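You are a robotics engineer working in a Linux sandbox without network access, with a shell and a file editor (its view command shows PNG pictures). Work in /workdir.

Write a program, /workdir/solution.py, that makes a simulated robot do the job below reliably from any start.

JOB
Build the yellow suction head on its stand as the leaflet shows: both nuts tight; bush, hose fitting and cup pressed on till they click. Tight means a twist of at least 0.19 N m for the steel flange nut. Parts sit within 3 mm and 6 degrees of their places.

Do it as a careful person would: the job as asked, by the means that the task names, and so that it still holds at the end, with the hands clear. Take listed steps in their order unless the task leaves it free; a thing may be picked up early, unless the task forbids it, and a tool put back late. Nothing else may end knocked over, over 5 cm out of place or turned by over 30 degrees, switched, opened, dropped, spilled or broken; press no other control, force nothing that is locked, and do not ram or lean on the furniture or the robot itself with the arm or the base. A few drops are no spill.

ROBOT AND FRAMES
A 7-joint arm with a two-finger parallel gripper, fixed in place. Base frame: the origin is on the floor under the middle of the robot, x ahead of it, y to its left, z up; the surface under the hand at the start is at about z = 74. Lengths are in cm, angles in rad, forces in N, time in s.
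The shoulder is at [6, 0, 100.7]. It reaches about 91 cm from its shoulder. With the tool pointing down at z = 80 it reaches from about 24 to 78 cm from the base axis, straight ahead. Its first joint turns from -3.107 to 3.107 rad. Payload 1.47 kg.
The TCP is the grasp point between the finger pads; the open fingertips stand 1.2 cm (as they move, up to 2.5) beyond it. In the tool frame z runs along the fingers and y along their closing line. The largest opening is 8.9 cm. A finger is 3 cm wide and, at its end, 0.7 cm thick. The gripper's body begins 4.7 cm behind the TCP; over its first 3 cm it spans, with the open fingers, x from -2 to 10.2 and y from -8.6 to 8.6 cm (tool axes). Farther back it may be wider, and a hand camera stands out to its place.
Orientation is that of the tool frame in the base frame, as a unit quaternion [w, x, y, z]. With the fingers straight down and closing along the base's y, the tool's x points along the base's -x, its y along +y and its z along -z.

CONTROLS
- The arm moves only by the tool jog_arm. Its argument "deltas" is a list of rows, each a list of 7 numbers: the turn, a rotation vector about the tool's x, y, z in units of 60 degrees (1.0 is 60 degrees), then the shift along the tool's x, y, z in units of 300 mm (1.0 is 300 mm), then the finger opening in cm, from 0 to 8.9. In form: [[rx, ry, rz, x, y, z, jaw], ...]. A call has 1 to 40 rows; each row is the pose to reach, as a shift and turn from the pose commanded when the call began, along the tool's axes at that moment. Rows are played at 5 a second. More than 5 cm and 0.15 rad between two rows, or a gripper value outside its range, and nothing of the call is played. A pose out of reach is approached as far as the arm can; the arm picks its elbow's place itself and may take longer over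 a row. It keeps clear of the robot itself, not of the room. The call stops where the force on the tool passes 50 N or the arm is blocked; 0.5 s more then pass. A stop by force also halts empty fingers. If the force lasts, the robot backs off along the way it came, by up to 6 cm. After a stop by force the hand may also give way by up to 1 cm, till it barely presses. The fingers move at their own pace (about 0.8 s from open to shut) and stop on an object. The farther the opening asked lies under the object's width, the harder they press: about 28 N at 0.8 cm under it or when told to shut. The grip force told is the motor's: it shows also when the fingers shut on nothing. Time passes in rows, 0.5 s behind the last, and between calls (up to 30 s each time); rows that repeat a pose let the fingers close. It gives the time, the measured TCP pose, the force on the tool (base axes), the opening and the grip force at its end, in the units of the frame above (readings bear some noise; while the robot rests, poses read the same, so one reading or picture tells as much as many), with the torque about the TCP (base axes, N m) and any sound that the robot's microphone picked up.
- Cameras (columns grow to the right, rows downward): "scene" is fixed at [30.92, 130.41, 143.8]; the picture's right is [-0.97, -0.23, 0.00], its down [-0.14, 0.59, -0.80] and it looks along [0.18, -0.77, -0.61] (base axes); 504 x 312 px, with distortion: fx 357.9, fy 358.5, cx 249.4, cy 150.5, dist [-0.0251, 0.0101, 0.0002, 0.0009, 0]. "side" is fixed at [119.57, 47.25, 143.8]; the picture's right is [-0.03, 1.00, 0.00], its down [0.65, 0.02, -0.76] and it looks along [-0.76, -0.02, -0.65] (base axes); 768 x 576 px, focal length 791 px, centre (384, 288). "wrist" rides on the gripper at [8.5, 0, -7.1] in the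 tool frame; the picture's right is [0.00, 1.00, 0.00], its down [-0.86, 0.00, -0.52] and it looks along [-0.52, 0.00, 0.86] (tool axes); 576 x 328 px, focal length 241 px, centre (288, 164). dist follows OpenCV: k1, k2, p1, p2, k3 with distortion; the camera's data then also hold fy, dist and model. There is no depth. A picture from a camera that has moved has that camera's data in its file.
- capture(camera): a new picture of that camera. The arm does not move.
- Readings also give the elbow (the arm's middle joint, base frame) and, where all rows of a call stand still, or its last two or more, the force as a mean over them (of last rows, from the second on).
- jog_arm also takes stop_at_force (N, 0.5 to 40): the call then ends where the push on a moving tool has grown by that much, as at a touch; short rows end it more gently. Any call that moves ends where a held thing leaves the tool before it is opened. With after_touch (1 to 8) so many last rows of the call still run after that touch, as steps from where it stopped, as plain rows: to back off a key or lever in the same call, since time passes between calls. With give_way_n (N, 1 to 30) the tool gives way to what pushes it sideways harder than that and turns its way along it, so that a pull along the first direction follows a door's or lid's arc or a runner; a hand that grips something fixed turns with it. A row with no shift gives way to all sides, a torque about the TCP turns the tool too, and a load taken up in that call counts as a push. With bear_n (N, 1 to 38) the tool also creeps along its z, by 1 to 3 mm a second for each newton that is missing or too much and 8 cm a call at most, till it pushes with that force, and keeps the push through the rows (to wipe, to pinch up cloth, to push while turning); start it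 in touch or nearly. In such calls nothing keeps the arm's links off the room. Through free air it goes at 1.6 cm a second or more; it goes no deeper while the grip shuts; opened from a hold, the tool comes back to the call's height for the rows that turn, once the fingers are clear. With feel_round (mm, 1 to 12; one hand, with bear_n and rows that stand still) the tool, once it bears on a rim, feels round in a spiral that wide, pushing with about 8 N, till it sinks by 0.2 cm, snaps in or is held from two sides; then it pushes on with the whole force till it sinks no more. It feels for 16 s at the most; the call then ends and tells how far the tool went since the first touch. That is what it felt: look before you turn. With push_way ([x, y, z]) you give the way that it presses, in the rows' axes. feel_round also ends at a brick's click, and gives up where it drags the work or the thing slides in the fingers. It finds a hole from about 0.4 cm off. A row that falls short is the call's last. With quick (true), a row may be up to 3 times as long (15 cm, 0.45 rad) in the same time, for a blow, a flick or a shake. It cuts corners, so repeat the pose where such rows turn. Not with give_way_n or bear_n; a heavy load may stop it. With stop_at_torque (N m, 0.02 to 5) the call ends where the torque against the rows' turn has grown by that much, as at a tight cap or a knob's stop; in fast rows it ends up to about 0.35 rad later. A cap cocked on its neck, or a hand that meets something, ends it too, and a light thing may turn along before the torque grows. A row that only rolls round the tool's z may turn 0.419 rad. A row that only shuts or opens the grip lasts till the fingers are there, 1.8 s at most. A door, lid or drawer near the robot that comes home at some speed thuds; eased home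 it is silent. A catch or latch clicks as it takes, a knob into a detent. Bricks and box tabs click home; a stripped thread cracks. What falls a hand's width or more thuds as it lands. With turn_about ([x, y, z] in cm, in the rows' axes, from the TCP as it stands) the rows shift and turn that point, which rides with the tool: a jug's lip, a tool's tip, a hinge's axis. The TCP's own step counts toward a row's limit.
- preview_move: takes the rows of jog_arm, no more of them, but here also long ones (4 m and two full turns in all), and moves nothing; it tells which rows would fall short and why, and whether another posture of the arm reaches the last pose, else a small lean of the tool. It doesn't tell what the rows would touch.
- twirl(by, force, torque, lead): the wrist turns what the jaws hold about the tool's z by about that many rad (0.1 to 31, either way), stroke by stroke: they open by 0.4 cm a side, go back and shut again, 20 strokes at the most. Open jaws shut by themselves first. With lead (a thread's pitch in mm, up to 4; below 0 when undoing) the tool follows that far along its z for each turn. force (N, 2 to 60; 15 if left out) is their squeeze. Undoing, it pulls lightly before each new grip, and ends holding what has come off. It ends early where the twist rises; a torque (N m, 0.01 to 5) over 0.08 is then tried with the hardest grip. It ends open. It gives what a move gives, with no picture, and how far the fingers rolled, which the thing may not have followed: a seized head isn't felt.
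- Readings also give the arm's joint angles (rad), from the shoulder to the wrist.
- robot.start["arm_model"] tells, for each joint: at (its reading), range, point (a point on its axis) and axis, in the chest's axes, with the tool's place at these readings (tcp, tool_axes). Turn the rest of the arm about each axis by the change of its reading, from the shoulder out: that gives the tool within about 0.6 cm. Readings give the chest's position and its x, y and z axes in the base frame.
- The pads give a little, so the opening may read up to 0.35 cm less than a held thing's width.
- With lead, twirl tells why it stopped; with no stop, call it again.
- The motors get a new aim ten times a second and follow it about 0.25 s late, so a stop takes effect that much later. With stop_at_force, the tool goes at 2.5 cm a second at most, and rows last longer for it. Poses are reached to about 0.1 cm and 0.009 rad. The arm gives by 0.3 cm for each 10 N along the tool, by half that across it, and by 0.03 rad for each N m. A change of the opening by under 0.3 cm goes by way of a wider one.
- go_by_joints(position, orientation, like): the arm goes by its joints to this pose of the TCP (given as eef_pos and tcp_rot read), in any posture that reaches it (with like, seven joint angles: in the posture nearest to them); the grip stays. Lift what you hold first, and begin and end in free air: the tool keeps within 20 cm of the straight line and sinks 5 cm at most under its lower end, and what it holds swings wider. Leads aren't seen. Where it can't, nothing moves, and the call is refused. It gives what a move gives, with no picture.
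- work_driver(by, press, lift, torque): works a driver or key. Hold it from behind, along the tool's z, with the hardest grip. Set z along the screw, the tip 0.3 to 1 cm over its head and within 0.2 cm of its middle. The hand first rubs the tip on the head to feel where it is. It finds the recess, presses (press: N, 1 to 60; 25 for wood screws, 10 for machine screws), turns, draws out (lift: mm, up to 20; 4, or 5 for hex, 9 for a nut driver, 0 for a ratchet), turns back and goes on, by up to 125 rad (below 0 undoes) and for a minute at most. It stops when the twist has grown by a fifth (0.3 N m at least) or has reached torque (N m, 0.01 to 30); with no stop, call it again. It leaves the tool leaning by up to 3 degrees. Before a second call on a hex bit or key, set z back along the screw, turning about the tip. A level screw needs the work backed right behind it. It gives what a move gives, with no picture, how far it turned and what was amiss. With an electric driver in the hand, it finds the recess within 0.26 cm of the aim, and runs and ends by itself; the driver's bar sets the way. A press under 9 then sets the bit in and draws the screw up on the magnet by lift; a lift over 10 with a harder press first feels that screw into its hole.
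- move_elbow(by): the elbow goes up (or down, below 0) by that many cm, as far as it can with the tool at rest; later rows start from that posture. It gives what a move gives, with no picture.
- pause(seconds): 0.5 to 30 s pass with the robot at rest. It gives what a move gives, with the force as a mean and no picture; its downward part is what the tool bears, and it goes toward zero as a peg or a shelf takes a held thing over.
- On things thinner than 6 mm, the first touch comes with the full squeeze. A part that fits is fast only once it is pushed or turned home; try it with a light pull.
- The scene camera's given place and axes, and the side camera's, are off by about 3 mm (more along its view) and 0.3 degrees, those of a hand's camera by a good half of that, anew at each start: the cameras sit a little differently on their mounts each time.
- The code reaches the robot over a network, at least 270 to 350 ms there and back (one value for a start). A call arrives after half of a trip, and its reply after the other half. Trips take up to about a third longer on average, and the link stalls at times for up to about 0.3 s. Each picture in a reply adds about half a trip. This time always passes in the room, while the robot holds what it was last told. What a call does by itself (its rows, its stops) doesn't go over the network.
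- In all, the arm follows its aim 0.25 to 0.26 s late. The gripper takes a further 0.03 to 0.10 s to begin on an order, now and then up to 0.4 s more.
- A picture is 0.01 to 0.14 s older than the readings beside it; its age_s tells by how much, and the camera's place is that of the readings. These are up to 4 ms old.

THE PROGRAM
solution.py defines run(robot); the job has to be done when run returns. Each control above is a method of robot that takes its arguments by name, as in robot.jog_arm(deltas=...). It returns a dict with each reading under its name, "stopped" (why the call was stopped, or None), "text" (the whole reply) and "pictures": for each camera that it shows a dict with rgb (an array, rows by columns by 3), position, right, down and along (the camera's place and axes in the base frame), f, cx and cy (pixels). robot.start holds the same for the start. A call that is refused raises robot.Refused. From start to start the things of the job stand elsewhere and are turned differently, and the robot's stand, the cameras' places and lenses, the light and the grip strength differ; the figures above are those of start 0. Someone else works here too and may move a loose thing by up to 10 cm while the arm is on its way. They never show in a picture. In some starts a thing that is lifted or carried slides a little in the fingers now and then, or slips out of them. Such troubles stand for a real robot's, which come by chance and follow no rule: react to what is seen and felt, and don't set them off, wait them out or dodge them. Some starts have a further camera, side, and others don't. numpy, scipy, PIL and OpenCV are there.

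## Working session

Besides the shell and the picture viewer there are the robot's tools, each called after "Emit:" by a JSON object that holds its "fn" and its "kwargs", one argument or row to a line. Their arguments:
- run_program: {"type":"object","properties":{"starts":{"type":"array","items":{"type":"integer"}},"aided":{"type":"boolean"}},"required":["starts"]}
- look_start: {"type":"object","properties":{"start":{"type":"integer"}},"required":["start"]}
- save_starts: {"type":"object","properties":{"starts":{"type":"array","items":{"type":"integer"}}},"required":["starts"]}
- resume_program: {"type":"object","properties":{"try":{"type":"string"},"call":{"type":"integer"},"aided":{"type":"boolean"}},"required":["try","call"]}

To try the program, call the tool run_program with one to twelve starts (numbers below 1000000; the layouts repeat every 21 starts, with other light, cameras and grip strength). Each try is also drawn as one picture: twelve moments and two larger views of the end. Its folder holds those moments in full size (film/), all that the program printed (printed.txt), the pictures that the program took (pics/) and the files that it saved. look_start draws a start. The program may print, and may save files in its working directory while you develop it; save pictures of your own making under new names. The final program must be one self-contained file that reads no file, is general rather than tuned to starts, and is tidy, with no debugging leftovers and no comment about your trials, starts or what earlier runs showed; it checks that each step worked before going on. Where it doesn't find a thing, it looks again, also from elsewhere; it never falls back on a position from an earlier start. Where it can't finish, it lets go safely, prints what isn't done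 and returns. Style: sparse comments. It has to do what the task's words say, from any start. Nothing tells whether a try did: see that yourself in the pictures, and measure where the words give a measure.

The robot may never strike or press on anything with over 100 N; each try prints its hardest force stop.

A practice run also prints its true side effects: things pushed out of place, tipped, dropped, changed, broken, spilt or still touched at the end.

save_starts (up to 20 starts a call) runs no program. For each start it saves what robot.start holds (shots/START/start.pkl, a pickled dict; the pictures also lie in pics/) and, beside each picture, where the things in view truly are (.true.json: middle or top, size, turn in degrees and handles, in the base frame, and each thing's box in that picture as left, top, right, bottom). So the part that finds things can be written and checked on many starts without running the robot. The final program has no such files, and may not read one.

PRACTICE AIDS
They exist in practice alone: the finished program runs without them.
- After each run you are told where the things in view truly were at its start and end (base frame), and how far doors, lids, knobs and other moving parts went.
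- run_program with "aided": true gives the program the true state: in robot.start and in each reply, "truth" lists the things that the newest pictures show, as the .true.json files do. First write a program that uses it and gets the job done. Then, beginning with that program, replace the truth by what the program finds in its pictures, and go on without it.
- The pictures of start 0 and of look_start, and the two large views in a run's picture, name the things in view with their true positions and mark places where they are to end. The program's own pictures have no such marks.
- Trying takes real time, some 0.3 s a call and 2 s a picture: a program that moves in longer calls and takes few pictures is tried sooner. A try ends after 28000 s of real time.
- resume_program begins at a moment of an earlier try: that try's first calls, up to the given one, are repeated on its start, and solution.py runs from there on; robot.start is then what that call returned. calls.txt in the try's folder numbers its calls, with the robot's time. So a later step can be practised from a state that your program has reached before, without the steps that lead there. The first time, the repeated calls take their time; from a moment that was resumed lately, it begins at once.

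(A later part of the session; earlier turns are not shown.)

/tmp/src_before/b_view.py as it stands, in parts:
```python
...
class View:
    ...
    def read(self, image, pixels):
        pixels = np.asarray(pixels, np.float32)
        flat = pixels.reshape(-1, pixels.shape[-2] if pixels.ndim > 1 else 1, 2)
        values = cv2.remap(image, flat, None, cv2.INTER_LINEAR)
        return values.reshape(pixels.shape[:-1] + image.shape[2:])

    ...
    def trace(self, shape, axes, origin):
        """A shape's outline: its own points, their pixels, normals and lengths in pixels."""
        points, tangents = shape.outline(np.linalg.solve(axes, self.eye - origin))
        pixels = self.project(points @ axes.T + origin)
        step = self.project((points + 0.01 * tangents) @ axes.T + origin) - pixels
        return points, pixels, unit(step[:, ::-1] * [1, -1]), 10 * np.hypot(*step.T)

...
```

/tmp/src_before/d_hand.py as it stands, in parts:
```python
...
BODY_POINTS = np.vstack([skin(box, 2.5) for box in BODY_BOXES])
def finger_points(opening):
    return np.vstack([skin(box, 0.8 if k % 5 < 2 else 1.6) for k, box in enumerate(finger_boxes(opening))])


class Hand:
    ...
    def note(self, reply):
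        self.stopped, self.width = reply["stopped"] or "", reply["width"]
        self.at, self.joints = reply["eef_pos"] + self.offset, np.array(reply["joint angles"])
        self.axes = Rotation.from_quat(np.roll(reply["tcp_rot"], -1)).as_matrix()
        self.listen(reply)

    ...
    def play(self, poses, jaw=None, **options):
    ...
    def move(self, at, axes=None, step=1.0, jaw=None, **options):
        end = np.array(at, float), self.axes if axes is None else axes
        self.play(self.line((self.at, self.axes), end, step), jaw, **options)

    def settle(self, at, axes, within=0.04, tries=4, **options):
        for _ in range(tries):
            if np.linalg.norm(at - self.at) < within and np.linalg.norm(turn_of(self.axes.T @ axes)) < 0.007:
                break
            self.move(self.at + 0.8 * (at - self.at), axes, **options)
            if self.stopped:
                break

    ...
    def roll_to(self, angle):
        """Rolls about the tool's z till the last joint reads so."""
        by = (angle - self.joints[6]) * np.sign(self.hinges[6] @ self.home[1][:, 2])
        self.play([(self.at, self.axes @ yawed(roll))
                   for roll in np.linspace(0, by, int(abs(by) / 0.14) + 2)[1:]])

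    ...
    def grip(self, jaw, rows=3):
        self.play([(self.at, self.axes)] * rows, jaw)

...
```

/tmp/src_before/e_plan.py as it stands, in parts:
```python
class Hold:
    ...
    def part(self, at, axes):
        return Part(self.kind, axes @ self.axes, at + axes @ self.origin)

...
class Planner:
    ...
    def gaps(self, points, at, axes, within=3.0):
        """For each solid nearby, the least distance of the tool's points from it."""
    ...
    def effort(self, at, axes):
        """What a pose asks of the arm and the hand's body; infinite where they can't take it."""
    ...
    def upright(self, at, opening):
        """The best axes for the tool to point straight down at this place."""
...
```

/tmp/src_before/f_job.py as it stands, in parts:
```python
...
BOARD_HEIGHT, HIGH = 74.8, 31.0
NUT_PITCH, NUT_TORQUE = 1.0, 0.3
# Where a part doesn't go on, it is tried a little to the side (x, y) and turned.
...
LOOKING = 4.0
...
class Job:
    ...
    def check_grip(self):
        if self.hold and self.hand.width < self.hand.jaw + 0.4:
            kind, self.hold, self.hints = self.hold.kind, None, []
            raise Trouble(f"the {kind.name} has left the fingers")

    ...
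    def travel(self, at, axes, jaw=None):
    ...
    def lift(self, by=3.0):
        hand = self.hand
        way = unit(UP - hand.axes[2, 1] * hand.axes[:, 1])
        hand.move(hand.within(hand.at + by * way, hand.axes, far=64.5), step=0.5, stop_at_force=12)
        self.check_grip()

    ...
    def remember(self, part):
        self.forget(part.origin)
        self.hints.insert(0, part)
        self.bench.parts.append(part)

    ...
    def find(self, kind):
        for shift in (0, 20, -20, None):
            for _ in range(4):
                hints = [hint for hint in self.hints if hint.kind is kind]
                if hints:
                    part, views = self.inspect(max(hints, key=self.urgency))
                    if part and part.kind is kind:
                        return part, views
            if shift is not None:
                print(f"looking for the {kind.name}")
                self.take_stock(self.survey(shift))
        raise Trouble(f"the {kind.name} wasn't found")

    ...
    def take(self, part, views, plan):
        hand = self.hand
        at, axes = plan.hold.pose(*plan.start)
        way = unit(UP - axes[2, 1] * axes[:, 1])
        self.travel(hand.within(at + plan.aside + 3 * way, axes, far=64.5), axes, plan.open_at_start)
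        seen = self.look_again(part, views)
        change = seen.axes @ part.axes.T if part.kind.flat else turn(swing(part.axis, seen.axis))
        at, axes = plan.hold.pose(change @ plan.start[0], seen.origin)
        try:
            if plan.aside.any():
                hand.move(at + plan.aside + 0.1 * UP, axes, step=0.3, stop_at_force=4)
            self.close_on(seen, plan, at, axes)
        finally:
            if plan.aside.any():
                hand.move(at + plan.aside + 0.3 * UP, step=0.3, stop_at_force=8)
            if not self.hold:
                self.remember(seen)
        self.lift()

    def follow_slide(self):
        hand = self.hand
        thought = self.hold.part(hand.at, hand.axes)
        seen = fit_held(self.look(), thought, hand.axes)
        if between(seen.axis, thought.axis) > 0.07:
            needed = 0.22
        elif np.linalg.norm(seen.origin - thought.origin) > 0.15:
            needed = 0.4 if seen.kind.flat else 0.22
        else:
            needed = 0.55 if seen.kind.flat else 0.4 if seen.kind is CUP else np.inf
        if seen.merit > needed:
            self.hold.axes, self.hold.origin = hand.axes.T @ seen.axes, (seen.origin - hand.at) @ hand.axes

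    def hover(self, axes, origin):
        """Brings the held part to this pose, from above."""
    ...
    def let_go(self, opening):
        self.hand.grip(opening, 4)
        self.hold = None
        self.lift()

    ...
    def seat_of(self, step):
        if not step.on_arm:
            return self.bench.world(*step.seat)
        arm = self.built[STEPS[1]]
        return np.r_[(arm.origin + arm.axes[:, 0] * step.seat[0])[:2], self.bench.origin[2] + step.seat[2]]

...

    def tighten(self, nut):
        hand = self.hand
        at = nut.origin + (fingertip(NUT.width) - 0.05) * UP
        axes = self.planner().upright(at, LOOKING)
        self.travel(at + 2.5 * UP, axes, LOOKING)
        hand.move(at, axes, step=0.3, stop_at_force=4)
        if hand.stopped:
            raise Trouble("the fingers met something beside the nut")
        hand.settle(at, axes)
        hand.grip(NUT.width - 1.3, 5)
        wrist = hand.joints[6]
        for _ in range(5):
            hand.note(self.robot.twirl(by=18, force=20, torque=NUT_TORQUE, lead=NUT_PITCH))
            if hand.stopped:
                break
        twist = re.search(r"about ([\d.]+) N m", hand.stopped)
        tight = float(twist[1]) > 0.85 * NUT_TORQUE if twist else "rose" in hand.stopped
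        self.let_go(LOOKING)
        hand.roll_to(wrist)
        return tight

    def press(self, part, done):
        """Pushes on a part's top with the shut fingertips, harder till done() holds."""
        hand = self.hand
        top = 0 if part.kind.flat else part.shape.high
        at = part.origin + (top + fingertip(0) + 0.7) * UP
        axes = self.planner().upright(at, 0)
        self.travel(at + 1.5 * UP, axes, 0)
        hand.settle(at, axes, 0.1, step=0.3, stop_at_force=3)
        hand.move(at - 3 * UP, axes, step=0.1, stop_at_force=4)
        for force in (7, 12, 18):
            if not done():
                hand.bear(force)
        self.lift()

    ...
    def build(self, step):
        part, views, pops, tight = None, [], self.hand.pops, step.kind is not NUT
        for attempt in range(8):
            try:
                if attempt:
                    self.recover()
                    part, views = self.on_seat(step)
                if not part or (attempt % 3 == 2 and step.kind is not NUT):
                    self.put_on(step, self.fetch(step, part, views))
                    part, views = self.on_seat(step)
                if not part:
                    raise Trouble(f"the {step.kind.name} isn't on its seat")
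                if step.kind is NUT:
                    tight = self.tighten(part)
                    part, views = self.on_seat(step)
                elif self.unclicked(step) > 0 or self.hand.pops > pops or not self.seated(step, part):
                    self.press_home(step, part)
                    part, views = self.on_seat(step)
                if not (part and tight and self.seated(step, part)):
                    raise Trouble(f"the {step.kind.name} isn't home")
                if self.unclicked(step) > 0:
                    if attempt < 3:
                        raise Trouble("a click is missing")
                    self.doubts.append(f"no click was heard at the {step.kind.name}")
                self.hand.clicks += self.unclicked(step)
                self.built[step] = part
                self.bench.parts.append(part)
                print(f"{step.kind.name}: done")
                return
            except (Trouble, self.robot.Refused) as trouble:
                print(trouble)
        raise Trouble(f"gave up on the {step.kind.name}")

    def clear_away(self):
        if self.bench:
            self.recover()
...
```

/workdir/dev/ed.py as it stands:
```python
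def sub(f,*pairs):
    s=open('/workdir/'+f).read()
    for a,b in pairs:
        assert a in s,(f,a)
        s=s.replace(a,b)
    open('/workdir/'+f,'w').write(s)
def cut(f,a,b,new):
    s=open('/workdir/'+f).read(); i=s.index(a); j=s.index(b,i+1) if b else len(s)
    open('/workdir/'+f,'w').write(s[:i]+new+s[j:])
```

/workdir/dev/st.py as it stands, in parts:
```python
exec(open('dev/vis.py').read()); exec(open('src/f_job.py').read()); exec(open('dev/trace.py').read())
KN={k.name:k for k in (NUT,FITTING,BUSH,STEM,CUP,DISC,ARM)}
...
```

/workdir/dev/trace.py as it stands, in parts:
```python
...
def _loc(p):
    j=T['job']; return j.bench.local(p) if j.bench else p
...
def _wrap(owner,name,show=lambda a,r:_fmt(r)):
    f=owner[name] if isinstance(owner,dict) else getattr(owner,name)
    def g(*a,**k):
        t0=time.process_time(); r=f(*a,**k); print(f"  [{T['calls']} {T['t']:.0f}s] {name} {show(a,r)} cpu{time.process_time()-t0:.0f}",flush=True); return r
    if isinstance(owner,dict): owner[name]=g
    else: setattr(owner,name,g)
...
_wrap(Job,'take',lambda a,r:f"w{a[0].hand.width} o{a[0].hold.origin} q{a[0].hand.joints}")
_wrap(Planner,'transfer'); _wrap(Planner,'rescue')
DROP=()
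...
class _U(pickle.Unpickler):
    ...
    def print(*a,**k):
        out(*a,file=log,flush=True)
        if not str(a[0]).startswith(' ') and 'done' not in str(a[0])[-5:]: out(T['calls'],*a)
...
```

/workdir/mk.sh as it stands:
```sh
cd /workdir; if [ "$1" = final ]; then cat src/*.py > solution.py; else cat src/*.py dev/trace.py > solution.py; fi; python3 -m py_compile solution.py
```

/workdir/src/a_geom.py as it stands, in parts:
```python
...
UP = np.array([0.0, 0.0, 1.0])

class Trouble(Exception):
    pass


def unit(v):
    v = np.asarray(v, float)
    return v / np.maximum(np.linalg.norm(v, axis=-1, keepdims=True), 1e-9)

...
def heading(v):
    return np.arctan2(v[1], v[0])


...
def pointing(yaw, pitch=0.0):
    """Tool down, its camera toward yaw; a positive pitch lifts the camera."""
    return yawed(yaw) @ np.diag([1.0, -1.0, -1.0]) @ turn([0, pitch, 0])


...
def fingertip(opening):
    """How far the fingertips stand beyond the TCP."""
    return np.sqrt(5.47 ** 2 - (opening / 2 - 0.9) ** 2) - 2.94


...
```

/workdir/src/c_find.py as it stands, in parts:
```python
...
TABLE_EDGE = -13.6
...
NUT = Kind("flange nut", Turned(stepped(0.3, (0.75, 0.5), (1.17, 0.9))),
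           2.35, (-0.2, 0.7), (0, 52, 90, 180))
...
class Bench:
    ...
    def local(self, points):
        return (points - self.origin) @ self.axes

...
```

```bash
cd /workdir && for f in runs/0[12]*/log.txt; do grep -q "has left the fingers" $f || continue; echo "== $f"; awk '/ take w/{tk=$0} /left the tool|DROP/{print substr($0,1,110); want=1} /has left the fingers/{print; want=1} want&&/inspect.*-> \[</{sub(/.*-> /,""); print "     found " substr($0,1,50); want=0}' $f; done 2>&1 | cut -c1-130 | head -120
```

```text
== runs/017_start13/log.txt
    [100] jog_a {} at[-10.49  -7.53  12.79] F[-0.2 -0.5  0.3] w6.07 row 7: the held thing left the tool 
the suction arm has left the fingers
     found [< arm [-12.1   -7.25   1.84] t0 m0.76 e[-0.07  0.
    [274] jog_a {} at[ 7.65 -1.39 12.15] F[ 0.   0.4 -0.1] w0.29 heard: thud | row 9: the held thing left the 
the hose fitting has left the fingers
     found [<ting [13.47 -8.57  1.45] t0 m0.70 e[-0.1  -0.01 
    [349] jog_a {} at[ 5.63 10.02  4.97] F[-0.8 -0.5 -3.3] w0.93 row 2: the held thing left the tool 
the guide bush has left the fingers
     found [< cup [23.34  6.68  1.1 ] t0 m0.48 e[-0.09  0.   
== runs/017_start8/log.txt
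    [218] jog_a {'stop_at_force': 12} at[ 1.12  3.57 13.31] F[0.4 0.7 0.3] w0.99 row 6: the held thing left th
the flange nut has left the fingers
     found [< cup [12.23 11.88  0.3 ] t0 m0.44 e[-0.12 -0.04 
== runs/018_start6/log.txt
    [173] jog_a {} at[ 8.3   7.89 11.39] F[ 0.1 -0.8 -0.3] w0.99 row 9: the held thing left the tool 
the flange nut has left the fingers
     found [< nut [12.44  5.8   1.04] t52 m0.48 e[-0.05 -0.07
== runs/019_start29/log.txt
    [244] jog_a {} at[ 4.77 -5.05 13.92] F[ 1.2 -1.  -0.2] w0.9 heard: thud | row 9: the held thing left the t
the guide bush has left the fingers
     found [<bush [ 0.86 -7.61  1.  ] t0 m0.62 e[-0.03  0.02 
== runs/020_start3/log.txt
    [267] jog_a {} at[14.23  2.52 14.32] F[-0.2  0.8 -0.5] w0.41 heard: thud | row 11: the held thing left the
the cup stem has left the fingers
     found [<stem [19.53 10.05 -0.02] t90 m0.35 e[ 0.04  0.03
== runs/021_start10/log.txt
  DROP <disc [ 1.9  -0.42 10.15] t0 m0.00>
the flange disc has left the fingers
     found [<disc [ 7.99 -2.14  1.98] t0 m0.62 e[ 0.17 -0.01 
  DROP < arm [-11.49  -6.75  12.45] t1 m0.00>
the suction arm has left the fingers
     found [< arm [-11.45  -7.97   1.75] t0 m0.75 e[ 0.09 -0.
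  DROP < nut [ 0.19 -2.53 10.06] t0 m0.00>
the flange nut has left the fingers
     found [< nut [-3.19 -9.03  0.7 ] t0 m0.59 e[ 0.09 -0.08 
== runs/021_start11/log.txt
  DROP <disc [ 16.77 -10.15  10.01] t0 m0.00>
the flange disc has left the fingers
     found [<disc [ 16.82 -10.11   0.78] t0 m0.76 e[ 0.07  0.
  DROP < arm [-1.73 -0.93 12.31] t3 m0.00>
the suction arm has left the fingers
     found [< arm [ 7.09 -3.02  2.15] t0 m0.74 e[ 0.13  0.05 
  DROP < nut [ -4.13 -10.14   5.71] t1 m0.00>
the flange nut has left the fingers
     found [< nut [ 2.8  -8.97  0.7 ] t0 m0.52 e[ 0.15  0.07 
  DROP < nut [-1.62 -9.89  3.61] t139 m0.00>
the flange nut has left the fingers
     found [< nut [-1.35 -8.77  0.7 ] t180 m0.63 e[ 0.06  0.0
  DROP <ting [13.75  6.87  9.77] t0 m0.00>
the hose fitting has left the fingers
     found [<ting [13.78  6.85  1.45] t0 m0.70 e[ 0.11  0.   
  DROP <bush [3.81 9.28 9.48] t0 m0.00>
the guide bush has left the fingers
     found [<bush [-3.98 11.49  0.3 ] t90 m0.61 e[ 0.12  0.04
  DROP <stem [11.55  0.14 11.51] t0 m0.00>
the cup stem has left the fingers
     found [< cup [  7.72 -12.01   1.1 ] t0 m0.46 e[ 0.09  0.
  DROP < cup [11.42  0.08 12.65] t0 m0.00>
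the suction cup has left the fingers
     found [< cup [7.7  2.2  7.86] t180 m0.60 e[ 0.12  0.01 -
== runs/021_start17/log.txt
  DROP <disc [ 3.92 -1.54 10.03] t0 m0.00>
the flange disc has left the fingers
     found [<disc [ 8.89 -3.94  1.98] t0 m0.64 e[ 0.05 -0.03 
  DROP < arm [-7.48 -4.37 12.49] t5 m0.00>
the suction arm has left the fingers
== runs/021_start2/log.txt
  DROP <disc [11.67 -3.73 10.24] t0 m0.00>
the flange disc has left the fingers
     found [<disc [11.53 -3.77  1.98] t0 m0.66 e[-0.05  0.02 
  DROP < arm [-11.36  -6.74  12.31] t1 m0.00>
the suction arm has left the fingers
     found [< arm [-11.49  -8.01   1.75] t0 m0.76 e[-0.09 -0.
  DROP < nut [-0.03 -2.59 10.08] t0 m0.00>
the flange nut has left the fingers
     found [< nut [ 7.28 11.73 -0.1 ] t0 m0.52 e[-0.1  -0.02 
  DROP < nut [ 3.71  7.12 10.03] t0 m0.00>
the flange nut has left the fingers
     found [< nut [3.66 7.18 0.7 ] t0 m0.59 e[-0.07  0.02 -0.
  DROP <ting [16.03  1.26  9.82] t0 m0.00>
the hose fitting has left the fingers
     found [<ting [16.08  1.03  1.45] t0 m0.66 e[-0.14 -0.01 
  DROP <bush [11.5  -0.15  9.41] t0 m0.00>
the guide bush has left the fingers
     found [<stem [23.49  9.31  1.33] t0 m0.49 e[-0.04  0.01 
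  DROP <stem [21.82  7.98 11.76] t0 m0.00>
the cup stem has left the fingers
     found [<stem [33.88 16.94 -0.02] t90 m0.44 e[-0.1  -0.04
  DROP < cup [ 5.4  -8.78 12.57] t0 m0.00>
the suction cup has left the fingers
     found [< cup [ 7.02 -7.97  1.05] t78 m0.39 e[-0.11 -0.07
== runs/026_start122/log.txt
    [255] jog_a {} at[21.87 -1.39  7.49] F[ 1.3 -0.5  0.4] w1.81 row 12: the held thing left the tool 
the hose fitting has left the fingers
     found [<ting [17.6   5.56  0.8 ] t90 m0.50> [v88 v89 v90
== runs/027_start210/log.txt
    [46] jog_a {} at[ 3.33 -1.04 11.56] F[-1.2  1.5  0. ] w5.5 row 15: the held thing left the tool 
the flange disc has left the fingers
     found [<disc [12.02 -3.7   1.98] t0 m0.67> [v30 v31 v32]
    [362] jog_a {} at[19.91  3.69 14.42] F[0.1 0.7 0. ] w0.39 row 7: the held thing left the tool 
the cup stem has left the fingers
     found [<stem [19.8   3.67  0.78] t90 m0.43> [v110 v111 v
== runs/027_start214/log.txt
the suction arm has left the fingers
    [190] jog_a {'stop_at_force': 12} at[-11.78  -8.65   5.35] F[-0.3 -0.2  0.7] w6.06 row 1: the held thing l
     found [< arm [-12.15  -7.35   1.82] t0 m0.69> [v52 v53 v
== runs/027_start219/log.txt
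    [281] jog_a {} at[11.55  8.16 14.4 ] F[0.5 0.7 1.3] w0.47 row 7: the held thing left the tool 
the cup stem has left the fingers
     found [<stem [11.55 12.86  1.32] t0 m0.50> [v85 v86 v87]
== runs/028_start22/log.txt
    [237] jog_a {} at[17.23  4.7  12.23] F[ 1.  -0.1 -0.3] w0.97 row 17: the held thing left the tool 
the guide bush has left the fingers
     found [<bush [16.92 14.92  0.3 ] t90 m0.53> [v77 v78 v79
    [329] jog_a {'stop_at_force': 12} at[18.02 -4.88  6.86] F[-0.4 -0.5 -0.6] w0.96 row 6: the held thing left
the guide bush has left the fingers
     found [<bush [17.77 -5.    1.  ] t0 m0.61> [v104 v105 v1
== runs/028_start228/log.txt
    [273] jog_a {} at[24.8   1.96  7.06] F[-0.1 -0.5  0.5] w0.93 row 19: the held thing left the tool 
```

```bash
cd /workdir && cat > /tmp/e.py <<'EOF'
exec(open('dev/ed.py').read())
cut('src/f_job.py','    def tighten(self, nut):','    def press(self','''    def tighten(self, step, nut):
        """Spins a nut down; the fingers are centred on it anew before each round of strokes."""
        hand, reach = self.hand, (fingertip(NUT.width) - 0.22) * UP
        at, lowest = nut.origin + reach, (self.seat_of(step) + reach)[2]
        axes = self.planner().upright(at, LOOKING)
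        self.travel(at + 2.5 * UP, axes, LOOKING)
        hand.move(at, axes, step=0.3, stop_at_force=4)
        if hand.stopped and hand.at[2] > at[2] + 0.3:
            raise Trouble("the fingers met something beside the nut")
        wrist = hand.joints[6]
        for _ in range(7):
            hand.settle(at, pointing(heading(hand.axes[:, 0])), stop_at_force=4)
            hand.grip(NUT.width - 1.3, 5)
            hand.note(self.robot.twirl(by=NUT_ROUND, force=20, torque=NUT_TORQUE, lead=NUT_PITCH))
            if hand.stopped:
                break
            at[2] = max(at[2] - NUT_PITCH / 10 * NUT_ROUND / (2 * np.pi), lowest)
        twist = re.search(r"about ([\\d.]+) N m", hand.stopped)
        tight = float(twist[1]) > 0.85 * NUT_TORQUE if twist else "rose" in hand.stopped
        self.let_go(LOOKING)
        hand.roll_to(wrist)
        return tight

''')
sub('src/f_job.py',
 ("NUT_PITCH, NUT_TORQUE = 1.0, 0.3","NUT_PITCH, NUT_TORQUE, NUT_ROUND = 1.0, 0.3, 18  # mm, N m, rad"),
 ("tight = self.tighten(part)","tight = self.tighten(step, part)"),
 ('''                self.remember(seen)
        self.lift()
''','''                self.remember(seen)
        self.lift()
        if not part.kind.flat:
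            self.draw_in()

    def draw_in(self):
        """Keeps a part that can roll low till it is away from the table's edge."""
        hand, planner, poses = self.hand, self.planner(), []
        points = np.vstack([BODY_POINTS, finger_points(hand.width), self.hold.points()])
        for far in np.arange(0.5, TABLE_EDGE + 11 - self.bench.local(hand.at)[1], 0.5):
            pose = hand.at + far * self.bench.axes[:, 1], hand.axes
            if planner.effort(*pose) == np.inf or planner.gaps(points, *pose).min() < 1.4:
                break
            poses.append(pose)
        hand.play(poses, stop_at_force=6)
        self.check_grip()
'''),
 ('''raise Trouble(f"the {kind.name} wasn't found")''','''raise Lost(f"the {kind.name} wasn't found")'''),
 ('''        part, views, pops, tight = None, [], self.hand.pops, step.kind is not NUT
''','''        part, views, pops, tight, searches = None, [], self.hand.pops, step.kind is not NUT, 0
'''),
 ('''                print(trouble)
        raise Trouble(f"gave up''','''                print(trouble)
                searches += isinstance(trouble, Lost)
                if searches > 1:
                    break
        raise Trouble(f"gave up'''))
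sub('src/a_geom.py',('''class Trouble(Exception):
    pass
''','''class Trouble(Exception):
    """A step didn't work."""


class Lost(Trouble):
    """A part showed nowhere."""
'''))
sub('dev/trace.py',("_wrap(Planner,'transfer');","_wrap(Job,'draw_in',lambda a,r:_loc(a[0].hand.at)); _wrap(Planner,'transfer');"))
EOF
python3 /tmp/e.py && sh mk.sh
```

```text
(no output)
```

Emit:
{"fn": "run_program", "kwargs": {
  "starts": [300,301,302,303,304,305,306,307,308,309,310,311]
}}

```text
start 300: the program ran to its end; ended at 1433 s after 450 calls; force stops 0; side effects: none; picture: runs/029_start300/film.png
truly, at the start (base frame, cm): flange disc middle [47.0, 25.8, 75.2], turned -35.0 degrees; suction arm middle [25.4, 54.1, 76.1], turned 45.0 degrees; cup stem middle [56.8, 37.1, 76.9], turned 121.0 degrees; steel flange nut middle [46.2, 50.5, 75.1], turned 138.0 degrees; steel flange nut middle [53.8, 46.6, 74.7], turned -177.0 degrees; guide bush middle [37.3, 33.7, 75.8], turned 120.0 degrees; hose fitting middle [40.9, 52.4, 76.2], turned -54.0 degrees; suction cup middle [51.7, 31.6, 75.9], turned -28.0 degrees; suction head leaflet middle [8.5, 70.5, 85.1], turned -47.0 degrees; flange stand middle [38.8, 44.2, 78.7], turned -45.0 degrees; suction head board middle [38.2, 41.7, 75.5], turned -45.0 degrees
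truly, at the end (base frame, cm): flange disc middle [35.6, 47.3, 80.2], turned -45.0 degrees; suction arm middle [38.9, 44.0, 81.1], turned -46.0 degrees; cup stem middle [43.7, 39.1, 82.7], turned 134.0 degrees; steel flange nut middle [37.4, 49.1, 82.3], turned 159.0 degrees; steel flange nut middle [33.9, 45.5, 82.3], turned -152.0 degrees; guide bush middle [43.7, 39.1, 81.7], turned -137.0 degrees; hose fitting middle [40.4, 42.5, 82.1], turned -53.0 degrees; suction cup middle [43.7, 39.1, 85.2], turned -39.0 degrees; flange stand middle [38.8, 44.1, 78.7], turned -45.0 degrees; suction head board middle [38.2, 41.7, 75.5], turned -45.0 degrees; grey spacer middle [60.4, 51.0, 74.8], turned -45.0 degrees; riser block middle [53.9, 18.1, 75.4], turned -43.0 degrees; metal card middle [65.5, 50.2, 74.3], turned -45.0 degrees; grey spacer middle [64.5, 55.2, 74.8], turned -45.0 degrees
347 the suction cup has left the fingers
354 looking for the suction cup
389 the suction cup has left the fingers
396 looking for the suction cup

start 301: the program ran to its end; ended at 1176 s after 367 calls; force stops 0; side effects: none; picture: runs/029_start301/film.png
truly, at the start (base frame, cm): flange disc middle [43.5, 29.4, 75.2], turned -35.0 degrees; suction arm middle [21.8, 57.6, 76.1], turned 45.0 degrees; cup stem middle [49.1, 42.0, 76.9], turned 102.0 degrees; steel flange nut middle [23.5, 46.8, 75.5], turned -45.0 degrees; steel flange nut middle [27.7, 42.6, 75.5], turned -45.0 degrees; guide bush middle [48.2, 35.2, 75.8], turned -97.0 degrees; hose fitting middle [53.5, 44.9, 75.4], turned 124.0 degrees; suction cup middle [31.9, 38.3, 75.9], turned -45.0 degrees; flange stand middle [35.3, 47.7, 78.7], turned -45.0 degrees; suction head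 board middle [34.6, 45.3, 75.5], turned -45.0 degrees; riser block middle [50.3, 21.7, 75.4], turned -43.0 degrees; grey spacer middle [56.8, 54.5, 74.8], turned -45.0 degrees
truly, at the end (base frame, cm): flange disc middle [32.1, 50.8, 80.2], turned -46.0 degrees; suction arm middle [35.5, 47.5, 81.1], turned -46.0 degrees; cup stem middle [40.3, 42.6, 82.7], turned 93.0 degrees; steel flange nut middle [30.4, 49.1, 82.3], turned -64.0 degrees; steel flange nut middle [33.9, 52.6, 82.3], turned -37.0 degrees; guide bush middle [40.2, 42.6, 81.7], turned 46.0 degrees; hose fitting middle [37.0, 46.0, 82.1], turned 144.0 degrees; suction cup middle [40.3, 42.6, 85.2], turned -91.0 degrees; flange stand middle [35.3, 47.6, 78.7], turned -45.0 degrees; suction head board middle [34.7, 45.2, 75.5], turned -45.0 degrees; grey spacer middle [56.8, 54.5, 74.8], turned -45.0 degrees; riser block middle [50.3, 21.7, 75.4], turned -43.0 degrees; metal card middle [62.0, 53.8, 74.3], turned -45.0 degrees; metal card middle [62.1, 53.8, 74.2], turned -45.0 degrees; grey spacer middle [61.0, 58.7, 74.8], turned -45.0 degrees

start 302: the program ran to its end; ended at 1814 s after 452 calls; force stops 0; side effects: none; picture: runs/029_start302/film.png
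truly, at the start (base frame, cm): flange disc middle [43.3, 32.0, 75.2], turned 131.0 degrees; suction arm middle [21.8, 57.6, 76.1], turned 45.0 degrees; cup stem middle [34.3, 59.1, 76.9], turned 134.0 degrees; steel flange nut middle [38.8, 56.4, 75.0], turned -71.0 degrees; steel flange nut middle [53.8, 45.1, 74.7], turned 86.0 degrees; guide bush middle [27.4, 44.8, 75.8], turned 56.0 degrees; hose fitting middle [53.7, 34.9, 76.2], turned 122.0 degrees; suction cup middle [49.2, 50.6, 75.1], turned 18.0 degrees; riser block middle [50.3, 21.7, 75.4], turned -43.0 degrees; jig plate middle [65.3, 15.7, 77.1], turned -45.0 degrees; card jig board middle [65.0, 14.9, 75.1], turned -45.0 degrees; brass clamp nut middle [70.6, 0.6, 75.5], turned -45.0 degrees; end stop middle [74.6, 4.6, 75.8], turned -50.0 degrees
truly, at the end (base frame, cm): flange disc middle [32.0, 50.8, 80.2], turned 135.0 degrees; suction arm middle [35.4, 47.5, 81.1], turned -45.0 degrees; cup stem middle [40.3, 42.7, 82.7], turned 108.0 degrees; steel flange nut middle [30.3, 49.1, 82.3], turned -23.0 degrees; steel flange nut middle [33.8, 52.6, 82.3], turned 67.0 degrees; guide bush middle [40.2, 42.7, 81.7], turned 135.0 degrees; hose fitting middle [36.9, 46.0, 82.1], turned 172.0 degrees; suction cup middle [40.3, 42.7, 85.2], turned 6.0 degrees; flange stand middle [35.2, 47.7, 78.7], turned -45.0 degrees; suction head board middle [34.6, 45.2, 75.5], turned -45.0 degrees; grey spacer middle [56.8, 54.5, 74.8], turned -45.0 degrees; riser block middle [50.3, 21.7, 75.4], turned -43.0 degrees; metal card middle [62.0, 53.8, 74.3], turned -45.0 degrees; metal card middle [62.1, 53.8, 74.2], turned -45.0 degrees; metal card middle [62.1, 53.7, 74.0], turned -45.0 degrees; grey spacer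 middle [61.0, 58.7, 74.8], turned -45.0 degrees
192 looking for the flange nut

start 303: the program ran to its end; ended at 1078 s after 336 calls; force stops 0; side effects: none; picture: runs/029_start303/film.png
truly, at the start (base frame, cm): flange disc middle [48.1, 20.7, 75.2], turned 133.0 degrees; suction arm middle [32.4, 47.0, 76.1], turned 45.0 degrees; cup stem middle [60.0, 41.3, 76.1], turned -47.0 degrees; steel flange nut middle [34.9, 30.0, 75.1], turned 142.0 degrees; steel flange nut middle [57.7, 31.4, 75.5], turned 115.0 degrees; guide bush middle [64.9, 33.0, 75.0], turned -147.0 degrees; hose fitting middle [47.4, 47.7, 75.4], turned -79.0 degrees; suction cup middle [54.7, 27.2, 75.9], turned 45.0 degrees; riser block middle [60.9, 11.1, 75.4], turned -43.0 degrees; suction head board middle [45.2, 34.7, 75.5], turned -45.0 degrees; flange stand middle [45.9, 37.1, 78.7], turned -45.0 degrees; jig plate middle [75.9, 5.1, 77.1], turned -45.0 degrees; card jig board middle [75.7, 4.3, 75.1], turned -45.0 degrees
truly, at the end (base frame, cm): flange disc middle [42.7, 40.3, 80.2], turned 135.0 degrees; suction arm middle [46.0, 36.9, 81.1], turned -45.0 degrees; cup stem middle [50.8, 32.1, 82.7], turned -61.0 degrees; steel flange nut middle [44.4, 42.0, 82.3], turned 62.0 degrees; steel flange nut middle [40.9, 38.5, 82.3], turned 165.0 degrees; guide bush middle [50.7, 32.1, 81.7], turned 135.0 degrees; hose fitting middle [47.4, 35.4, 82.1], turned -78.0 degrees; suction cup middle [50.8, 32.1, 85.2], turned 77.0 degrees; flange stand middle [45.8, 37.1, 78.7], turned -45.0 degrees; suction head board middle [45.2, 34.6, 75.5], turned -45.0 degrees; grey spacer middle [67.4, 43.9, 74.8], turned -45.0 degrees; riser block middle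 [60.9, 11.1, 75.4], turned -43.0 degrees; metal card middle [72.6, 43.2, 74.3], turned -45.0 degrees; grey spacer middle [71.6, 48.1, 74.8], turned -45.0 degrees

start 304: the program ran to its end; ended at 1255 s after 385 calls; force stops 0; side effects: none; picture: runs/029_start304/film.png
truly, at the start (base frame, cm): flange disc middle [54.6, 27.0, 75.2], turned -118.0 degrees; suction arm middle [32.5, 54.1, 76.1], turned 45.0 degrees; cup stem middle [47.2, 53.7, 76.9], turned -20.0 degrees; steel flange nut middle [34.1, 43.3, 75.5], turned -45.0 degrees; steel flange nut middle [38.3, 39.0, 75.5], turned -45.0 degrees; guide bush middle [59.0, 33.0, 75.8], turned 65.0 degrees; hose fitting middle [57.5, 44.5, 75.4], turned 76.0 degrees; suction cup middle [42.6, 34.8, 75.9], turned -45.0 degrees; flange stand middle [45.9, 44.2, 78.7], turned -45.0 degrees; suction head board middle [45.3, 41.7, 75.5], turned -45.0 degrees; riser block middle [61.0, 18.1, 75.4], turned -43.0 degrees; grey spacer middle [67.5, 51.0, 74.8], turned -45.0 degrees
truly, at the end (base frame, cm): flange disc middle [42.7, 47.2, 80.2], turned -45.0 degrees; suction arm middle [46.0, 44.0, 81.1], turned -45.0 degrees; cup stem middle [50.9, 39.1, 82.7], turned -44.0 degrees; steel flange nut middle [40.9, 45.5, 82.3], turned -54.0 degrees; steel flange nut middle [44.5, 49.1, 82.3], turned -52.0 degrees; guide bush middle [50.8, 39.1, 81.7], turned 163.0 degrees; hose fitting middle [47.5, 42.5, 82.1], turned 85.0 degrees; suction cup middle [50.9, 39.1, 85.2], turned -84.0 degrees; flange stand middle [45.9, 44.1, 78.7], turned -45.0 degrees; suction head board middle [45.2, 41.7, 75.5], turned -45.0 degrees; grey spacer middle [67.5, 51.0, 74.8], turned -45.0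 degrees; riser block middle [61.0, 18.1, 75.4], turned -43.0 degrees; metal card middle [72.6, 50.2, 74.3], turned -45.0 degrees
39 the flange disc isn't where it was
46 looking for the flange disc

start 305: the program ran to its end; ended at 1297 s after 407 calls; force stops 0; side effects: none; picture: runs/029_start305/film.png
truly, at the start (base frame, cm): flange disc middle [40.2, 35.6, 75.2], turned 130.0 degrees; suction arm middle [25.4, 61.2, 76.1], turned 45.0 degrees; cup stem middle [59.0, 40.9, 76.9], turned -155.0 degrees; steel flange nut middle [25.6, 50.3, 75.5], turned 110.0 degrees; steel flange nut middle [31.2, 46.1, 75.5], turned -45.0 degrees; guide bush middle [45.3, 61.2, 75.0], turned 128.0 degrees; hose fitting middle [54.0, 49.7, 75.4], turned -175.0 degrees; suction cup middle [32.6, 40.5, 75.9], turned 0.0 degrees; riser block middle [53.9, 25.2, 75.4], turned -43.0 degrees
truly, at the end (base frame, cm): flange disc middle [35.6, 54.5, 80.2], turned 135.0 degrees; suction arm middle [39.0, 51.1, 81.1], turned -46.0 degrees; cup stem middle [43.8, 46.3, 82.7], turned -166.0 degrees; steel flange nut middle [33.9, 52.7, 82.3], turned 107.0 degrees; steel flange nut middle [37.4, 56.2, 82.3], turned -46.0 degrees; guide bush middle [43.7, 46.3, 81.7], turned -175.0 degrees; hose fitting middle [40.4, 49.6, 82.1], turned 64.0 degrees; suction cup middle [43.8, 46.3, 85.2], turned -33.0 degrees; flange stand middle [38.8, 51.3, 78.7], turned -45.0 degrees; suction head board middle [38.2, 48.8, 75.5], turned -45.0 degrees; grey spacer middle [60.4, 58.1, 74.8], turned -45.0 degrees; riser block middle [53.9, 25.2, 75.4], turned -43.0 degrees; metal card middle [65.5, 57.3, 74.3], turned -45.0 degrees; metal card middle [65.6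, 57.2, 74.0], turned -45.0 degrees; grey spacer middle [64.5, 62.3, 74.8], turned -45.0 degrees
219 looking for the hose fitting

start 306: the program ran to its end; ended at 1397 s after 359 calls; force stops 0; side effects: none; picture: runs/029_start306/film.png
truly, at the start (base frame, cm): flange disc middle [40.9, 27.7, 75.2], turned 92.0 degrees; suction arm middle [21.8, 57.6, 76.1], turned 45.0 degrees; cup stem middle [30.0, 42.2, 76.9], turned 94.0 degrees; steel flange nut middle [21.3, 44.8, 75.5], turned -114.0 degrees; steel flange nut middle [44.5, 54.1, 74.7], turned 134.0 degrees; guide bush middle [47.8, 36.8, 75.8], turned 111.0 degrees; hose fitting middle [39.3, 58.5, 74.8], turned -25.0 degrees; suction cup middle [54.6, 39.2, 75.9], turned -80.0 degrees; flange stand middle [35.3, 47.7, 78.7], turned -45.0 degrees; suction head board middle [34.6, 45.3, 75.5], turned -45.0 degrees; suction head leaflet middle [5.2, 73.8, 85.1], turned -41.0 degrees
truly, at the end (base frame, cm): flange disc middle [32.2, 50.9, 80.2], turned 135.0 degrees; suction arm middle [35.5, 47.6, 81.1], turned -46.0 degrees; cup stem middle [40.2, 42.7, 82.7], turned 76.0 degrees; steel flange nut middle [33.9, 52.7, 82.3], turned -141.0 degrees; steel flange nut middle [30.4, 49.2, 82.3], turned 47.0 degrees; guide bush middle [40.2, 42.7, 81.7], turned 133.0 degrees; hose fitting middle [36.9, 46.1, 82.1], turned -90.0 degrees; suction cup middle [40.2, 42.7, 85.2], turned -67.0 degrees; flange stand middle [35.3, 47.7, 78.7], turned -45.0 degrees; suction head board middle [34.7, 45.3, 75.5], turned -45.0 degrees; grey spacer middle [56.8, 54.5, 74.8], turned -45.0 degrees; riser block middle [50.3, 21.7, 75.4], turned -43.0 degrees; metal card middle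 [62.0, 53.8, 74.3], turned -45.0 degrees; grey spacer middle [61.0, 58.7, 74.8], turned -45.0 degrees

start 307: the program ran to its end; ended at 1964 s after 564 calls; force stops 0; side effects: none; picture: runs/029_start307/film.png
truly, at the start (base frame, cm): flange disc middle [47.0, 32.9, 75.2], turned -35.0 degrees; suction arm middle [25.4, 61.2, 76.1], turned 45.0 degrees; cup stem middle [49.6, 45.7, 76.9], turned 132.0 degrees; steel flange nut middle [24.0, 49.0, 75.5], turned 58.0 degrees; steel flange nut middle [33.4, 46.2, 75.5], turned -127.0 degrees; guide bush middle [46.1, 57.2, 75.1], turned 133.0 degrees; hose fitting middle [39.0, 36.5, 76.2], turned 172.0 degrees; suction cup middle [56.9, 42.7, 75.9], turned 164.0 degrees; suction head board middle [38.2, 48.8, 75.5], turned -45.0 degrees; flange stand middle [38.8, 51.3, 78.7], turned -45.0 degrees; riser block middle [53.9, 25.2, 75.4], turned -43.0 degrees
truly, at the end (base frame, cm): flange disc middle [35.7, 54.6, 80.2], turned -45.0 degrees; suction arm middle [39.0, 51.1, 81.1], turned -46.0 degrees; cup stem middle [49.6, 45.7, 76.9], turned 132.0 degrees; steel flange nut middle [33.9, 52.7, 82.3], turned -17.0 degrees; steel flange nut middle [-21.1, 7.9, 5.7], turned 46.0 degrees; guide bush middle [46.1, 57.2, 75.1], turned 133.0 degrees; hose fitting middle [39.0, 36.5, 76.2], turned 172.0 degrees; suction cup middle [56.9, 42.6, 75.9], turned 164.0 degrees; flange stand middle [38.8, 51.3, 78.7], turned -45.0 degrees; suction head board middle [38.2, 48.8, 75.5], turned -45.0 degrees; grey spacer middle [60.4, 58.1, 74.8], turned -45.0 degrees; riser block middle [53.9, 25.2, 75.4], turned -43.0 degrees; metal card middle [65.5, 57.3, 74.3], turned -45.0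 degrees; grey spacer middle [64.5, 62.3, 74.8], turned -45.0 degrees
110 the flange nut has left the fingers
117 looking for the flange nut
232 looking for the flange nut
276 looking for the flange nut
330 looking for the flange nut
382 the flange nut wasn't found
413 looking for the flange nut
457 looking for the flange nut
511 looking for the flange nut
562 the flange nut wasn't found
562 gave up on the flange nut; not done: flange nut, hose fitting, guide bush, cup stem, suction cup

start 308: the program ran to its end; ended at 1151 s after 353 calls; force stops 0; side effects: none; picture: runs/029_start308/film.png
truly, at the start (base frame, cm): flange disc middle [57.6, 22.3, 75.2], turned -35.0 degrees; suction arm middle [36.0, 50.6, 76.1], turned 45.0 degrees; cup stem middle [36.5, 35.4, 76.1], turned -121.0 degrees; steel flange nut middle [37.6, 39.8, 75.5], turned -45.0 degrees; steel flange nut middle [59.8, 42.3, 75.0], turned -68.0 degrees; guide bush middle [64.0, 38.9, 75.0], turned -180.0 degrees; hose fitting middle [56.5, 47.0, 75.4], turned 1.0 degrees; suction cup middle [49.7, 29.1, 75.9], turned 160.0 degrees; suction head leaflet middle [19.1, 66.7, 85.1], turned -45.0 degrees; flange stand middle [49.4, 40.7, 78.7], turned -45.0 degrees
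truly, at the end (base frame, cm): flange disc middle [46.3, 43.8, 80.2], turned -44.0 degrees; suction arm middle [49.7, 40.5, 81.1], turned -45.0 degrees; cup stem middle [54.5, 35.7, 82.7], turned -145.0 degrees; steel flange nut middle [44.5, 42.1, 82.3], turned -40.0 degrees; steel flange nut middle [48.0, 45.6, 82.3], turned -16.0 degrees; guide bush middle [54.5, 35.7, 81.7], turned -170.0 degrees; hose fitting middle [51.1, 39.0, 82.1], turned 5.0 degrees; suction cup middle [54.5, 35.7, 85.2], turned 167.0 degrees; flange stand middle [49.5, 40.6, 78.7], turned -45.0 degrees; suction head board middle [48.8, 38.2, 75.5], turned -45.0 degrees; grey spacer middle [71.0, 47.5, 74.8], turned -45.0 degrees; riser block middle [64.5, 14.6, 75.4], turned -43.0 degrees; metal card middle [76.2, 46.7, 74.3], turned -45.0 degrees; metal card middle [76.2, 46.6, 74.0], turned -45.0 degrees; grey spacer middle [75.1, 51.7, 74.8], turned -45.0 degrees

start 309: the program ran to its end; ended at 1085 s after 352 calls; force stops 0; side effects: none; picture: runs/029_start309/film.png
truly, at the start (base frame, cm): flange disc middle [54.1, -2.5, 75.2], turned -35.0 degrees; suction arm middle [32.4, 25.8, 76.1], turned 45.0 degrees; cup stem middle [61.7, 10.2, 76.9], turned 163.0 degrees; steel flange nut middle [31.2, 15.4, 75.5], turned -131.0 degrees; steel flange nut middle [60.0, 17.7, 74.7], turned 46.0 degrees; guide bush middle [46.8, 2.3, 75.8], turned -45.0 degrees; hose fitting middle [55.4, 19.8, 75.4], turned -137.0 degrees; suction cup middle [42.6, 6.5, 75.9], turned -45.0 degrees; suction head leaflet middle [15.5, 41.6, 85.1], turned -46.0 degrees; flange stand middle [45.9, 15.9, 78.7], turned -45.0 degrees; suction head board middle [45.2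, 13.5, 75.5], turned -45.0 degrees; engraved slate coaster middle [44.5, 53.6, 74.3], turned -34.0 degrees; bubble wrap sleeve middle [44.7, 54.1, 74.0]
truly, at the end (base frame, cm): flange disc middle [42.6, 19.2, 80.2], turned -45.0 degrees; suction arm middle [46.0, 15.9, 81.1], turned -45.0 degrees; cup stem middle [50.8, 11.0, 82.7], turned 164.0 degrees; steel flange nut middle [44.4, 20.9, 82.3], turned 178.0 degrees; steel flange nut middle [40.9, 17.4, 82.3], turned 37.0 degrees; guide bush middle [50.8, 11.0, 81.7], turned -90.0 degrees; hose fitting middle [47.5, 14.4, 82.1], turned -125.0 degrees; suction cup middle [50.8, 11.0, 85.2], turned -25.0 degrees; flange stand middle [45.8, 16.0, 78.7], turned -45.0 degrees; suction head board middle [45.2, 13.5, 75.5], turned -45.0 degrees; grey spacer middle [67.4, 22.7, 74.8], turned -45.0 degrees; riser block middle [61.0, -10.2, 75.4], turned -43.0 degrees; metal card middle [72.6, 22.0, 74.3], turned -45.0 degrees; grey spacer middle [71.6, 26.9, 74.8], turned -45.0 degrees

start 310: the program ran to its end; ended at 753 s after 242 calls; force stops 0; side effects: none; picture: runs/029_start310/film.png
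truly, at the start (base frame, cm): flange disc middle [50.5, 29.4, 75.2], turned -35.0 degrees; suction arm middle [28.9, 57.6, 76.1], turned 45.0 degrees; cup stem middle [63.6, 44.4, 76.1], turned -123.0 degrees; steel flange nut middle [27.6, 45.5, 75.5], turned -132.0 degrees; steel flange nut middle [57.2, 44.8, 75.1], turned 153.0 degrees; guide bush middle [51.4, 52.3, 75.0], turned 78.0 degrees; hose fitting middle [62.7, 37.7, 76.2], turned -115.0 degrees; suction cup middle [38.7, 36.9, 75.9], turned -69.0 degrees; riser block middle [57.4, 21.7, 75.4], turned -43.0 degrees; suction head board middle [41.7, 45.3, 75.5], turned -45.0 degrees; flange stand middle [42.3, 47.7, 78.7], turned -45.0 degrees; jig plate middle [72.3, 15.7, 77.1], turned -45.0 degrees; card jig board middle [72.1, 14.9, 75.1], turned -45.0 degrees
truly, at the end (base frame, cm): flange disc middle [35.2, 47.6, 77.9], turned -60.0 degrees; suction arm middle [28.9, 57.7, 76.1], turned 45.0 degrees; cup stem middle [63.6, 44.4, 76.1], turned -123.0 degrees; steel flange nut middle [27.6, 45.6, 75.5], turned -132.0 degrees; steel flange nut middle [57.3, 44.9, 75.1], turned 156.0 degrees; guide bush middle [51.4, 52.3, 75.0], turned 78.0 degrees; hose fitting middle [62.7, 37.7, 76.2], turned -115.0 degrees; suction cup middle [38.7, 36.9, 75.9], turned -69.0 degrees; flange stand middle [42.4, 47.8, 78.7], turned -45.0 degrees; suction head board middle [41.7, 45.3, 75.5], turned -45.0 degrees; grey spacer middle [63.9, 54.6, 74.8], turned -45.0 degrees; riser block middle [57.4, 21.7, 75.4], turned -43.0 degrees; metal card middle [69.1, 53.8, 74.3], turned -45.0 degrees; metal card middle [69.1, 53.8, 74.2], turned -45.0 degrees; metal card middle [69.1, 53.7, 74.0], turned -45.0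 degrees; grey spacer middle [68.1, 58.7, 74.8], turned -45.0 degrees
111 the arm didn't get there ()
121 looking for the flange disc
141 looking for the flange disc
159 looking for the flange disc
177 the flange disc wasn't found
184 looking for the flange disc
204 looking for the flange disc
222 looking for the flange disc
240 the flange disc wasn't found
240 gave up on the flange disc; not done: flange disc, suction arm, flange nut, flange nut, hose fitting, guide bush, cup stem, suction cup

start 311: the program ran to its end; ended at 1175 s after 377 calls; force stops 0; side effects: none; picture: runs/029_start311/film.png
truly, at the start (base frame, cm): flange disc middle [52.9, 24.3, 75.2], turned -43.0 degrees; suction arm middle [32.4, 54.1, 76.1], turned 45.0 degrees; cup stem middle [65.0, 34.7, 76.9], turned -76.0 degrees; steel flange nut middle [33.3, 43.6, 75.5], turned -101.0 degrees; steel flange nut middle [40.1, 36.5, 75.5], turned -108.0 degrees; guide bush middle [54.5, 51.2, 75.0], turned -130.0 degrees; hose fitting middle [65.5, 39.7, 75.4], turned 18.0 degrees; suction cup middle [60.8, 47.8, 75.1], turned 104.0 degrees; flange stand middle [45.9, 44.2, 78.7], turned -45.0 degrees; suction head board middle [45.2, 41.7, 75.5], turned -45.0 degrees; suction head leaflet middle [17.6, 72.7, 85.1], turned -43.0 degrees
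truly, at the end (base frame, cm): flange disc middle [42.5, 47.4, 80.2], turned -44.0 degrees; suction arm middle [45.9, 44.0, 81.1], turned -45.0 degrees; cup stem middle [50.7, 39.2, 82.7], turned -56.0 degrees; steel flange nut middle [40.8, 45.6, 82.3], turned -118.0 degrees; steel flange nut middle [44.3, 49.2, 82.3], turned -138.0 degrees; guide bush middle [50.6, 39.2, 81.7], turned 139.0 degrees; hose fitting middle [47.4, 42.5, 82.1], turned 100.0 degrees; suction cup middle [50.7, 39.2, 85.2], turned 111.0 degrees; flange stand middle [45.8, 44.2, 78.7], turned -45.0 degrees; suction head board middle [45.2, 41.7, 75.5], turned -45.0 degrees; grey spacer middle [67.4, 51.0, 74.8], turned -45.0 degrees; riser block middle [60.9, 18.1, 75.4], turned -43.0 degrees; metal card middle [72.6, 50.2, 74.3], turned -45.0 degrees; metal card middle [72.7, 50.2, 74.1], turned -46.0 degrees; metal card middle [72.7, 50.1, 74.0], turned -45.0 degrees; grey spacer middle [71.6, 55.2, 74.8], turned -45.0 degrees
```

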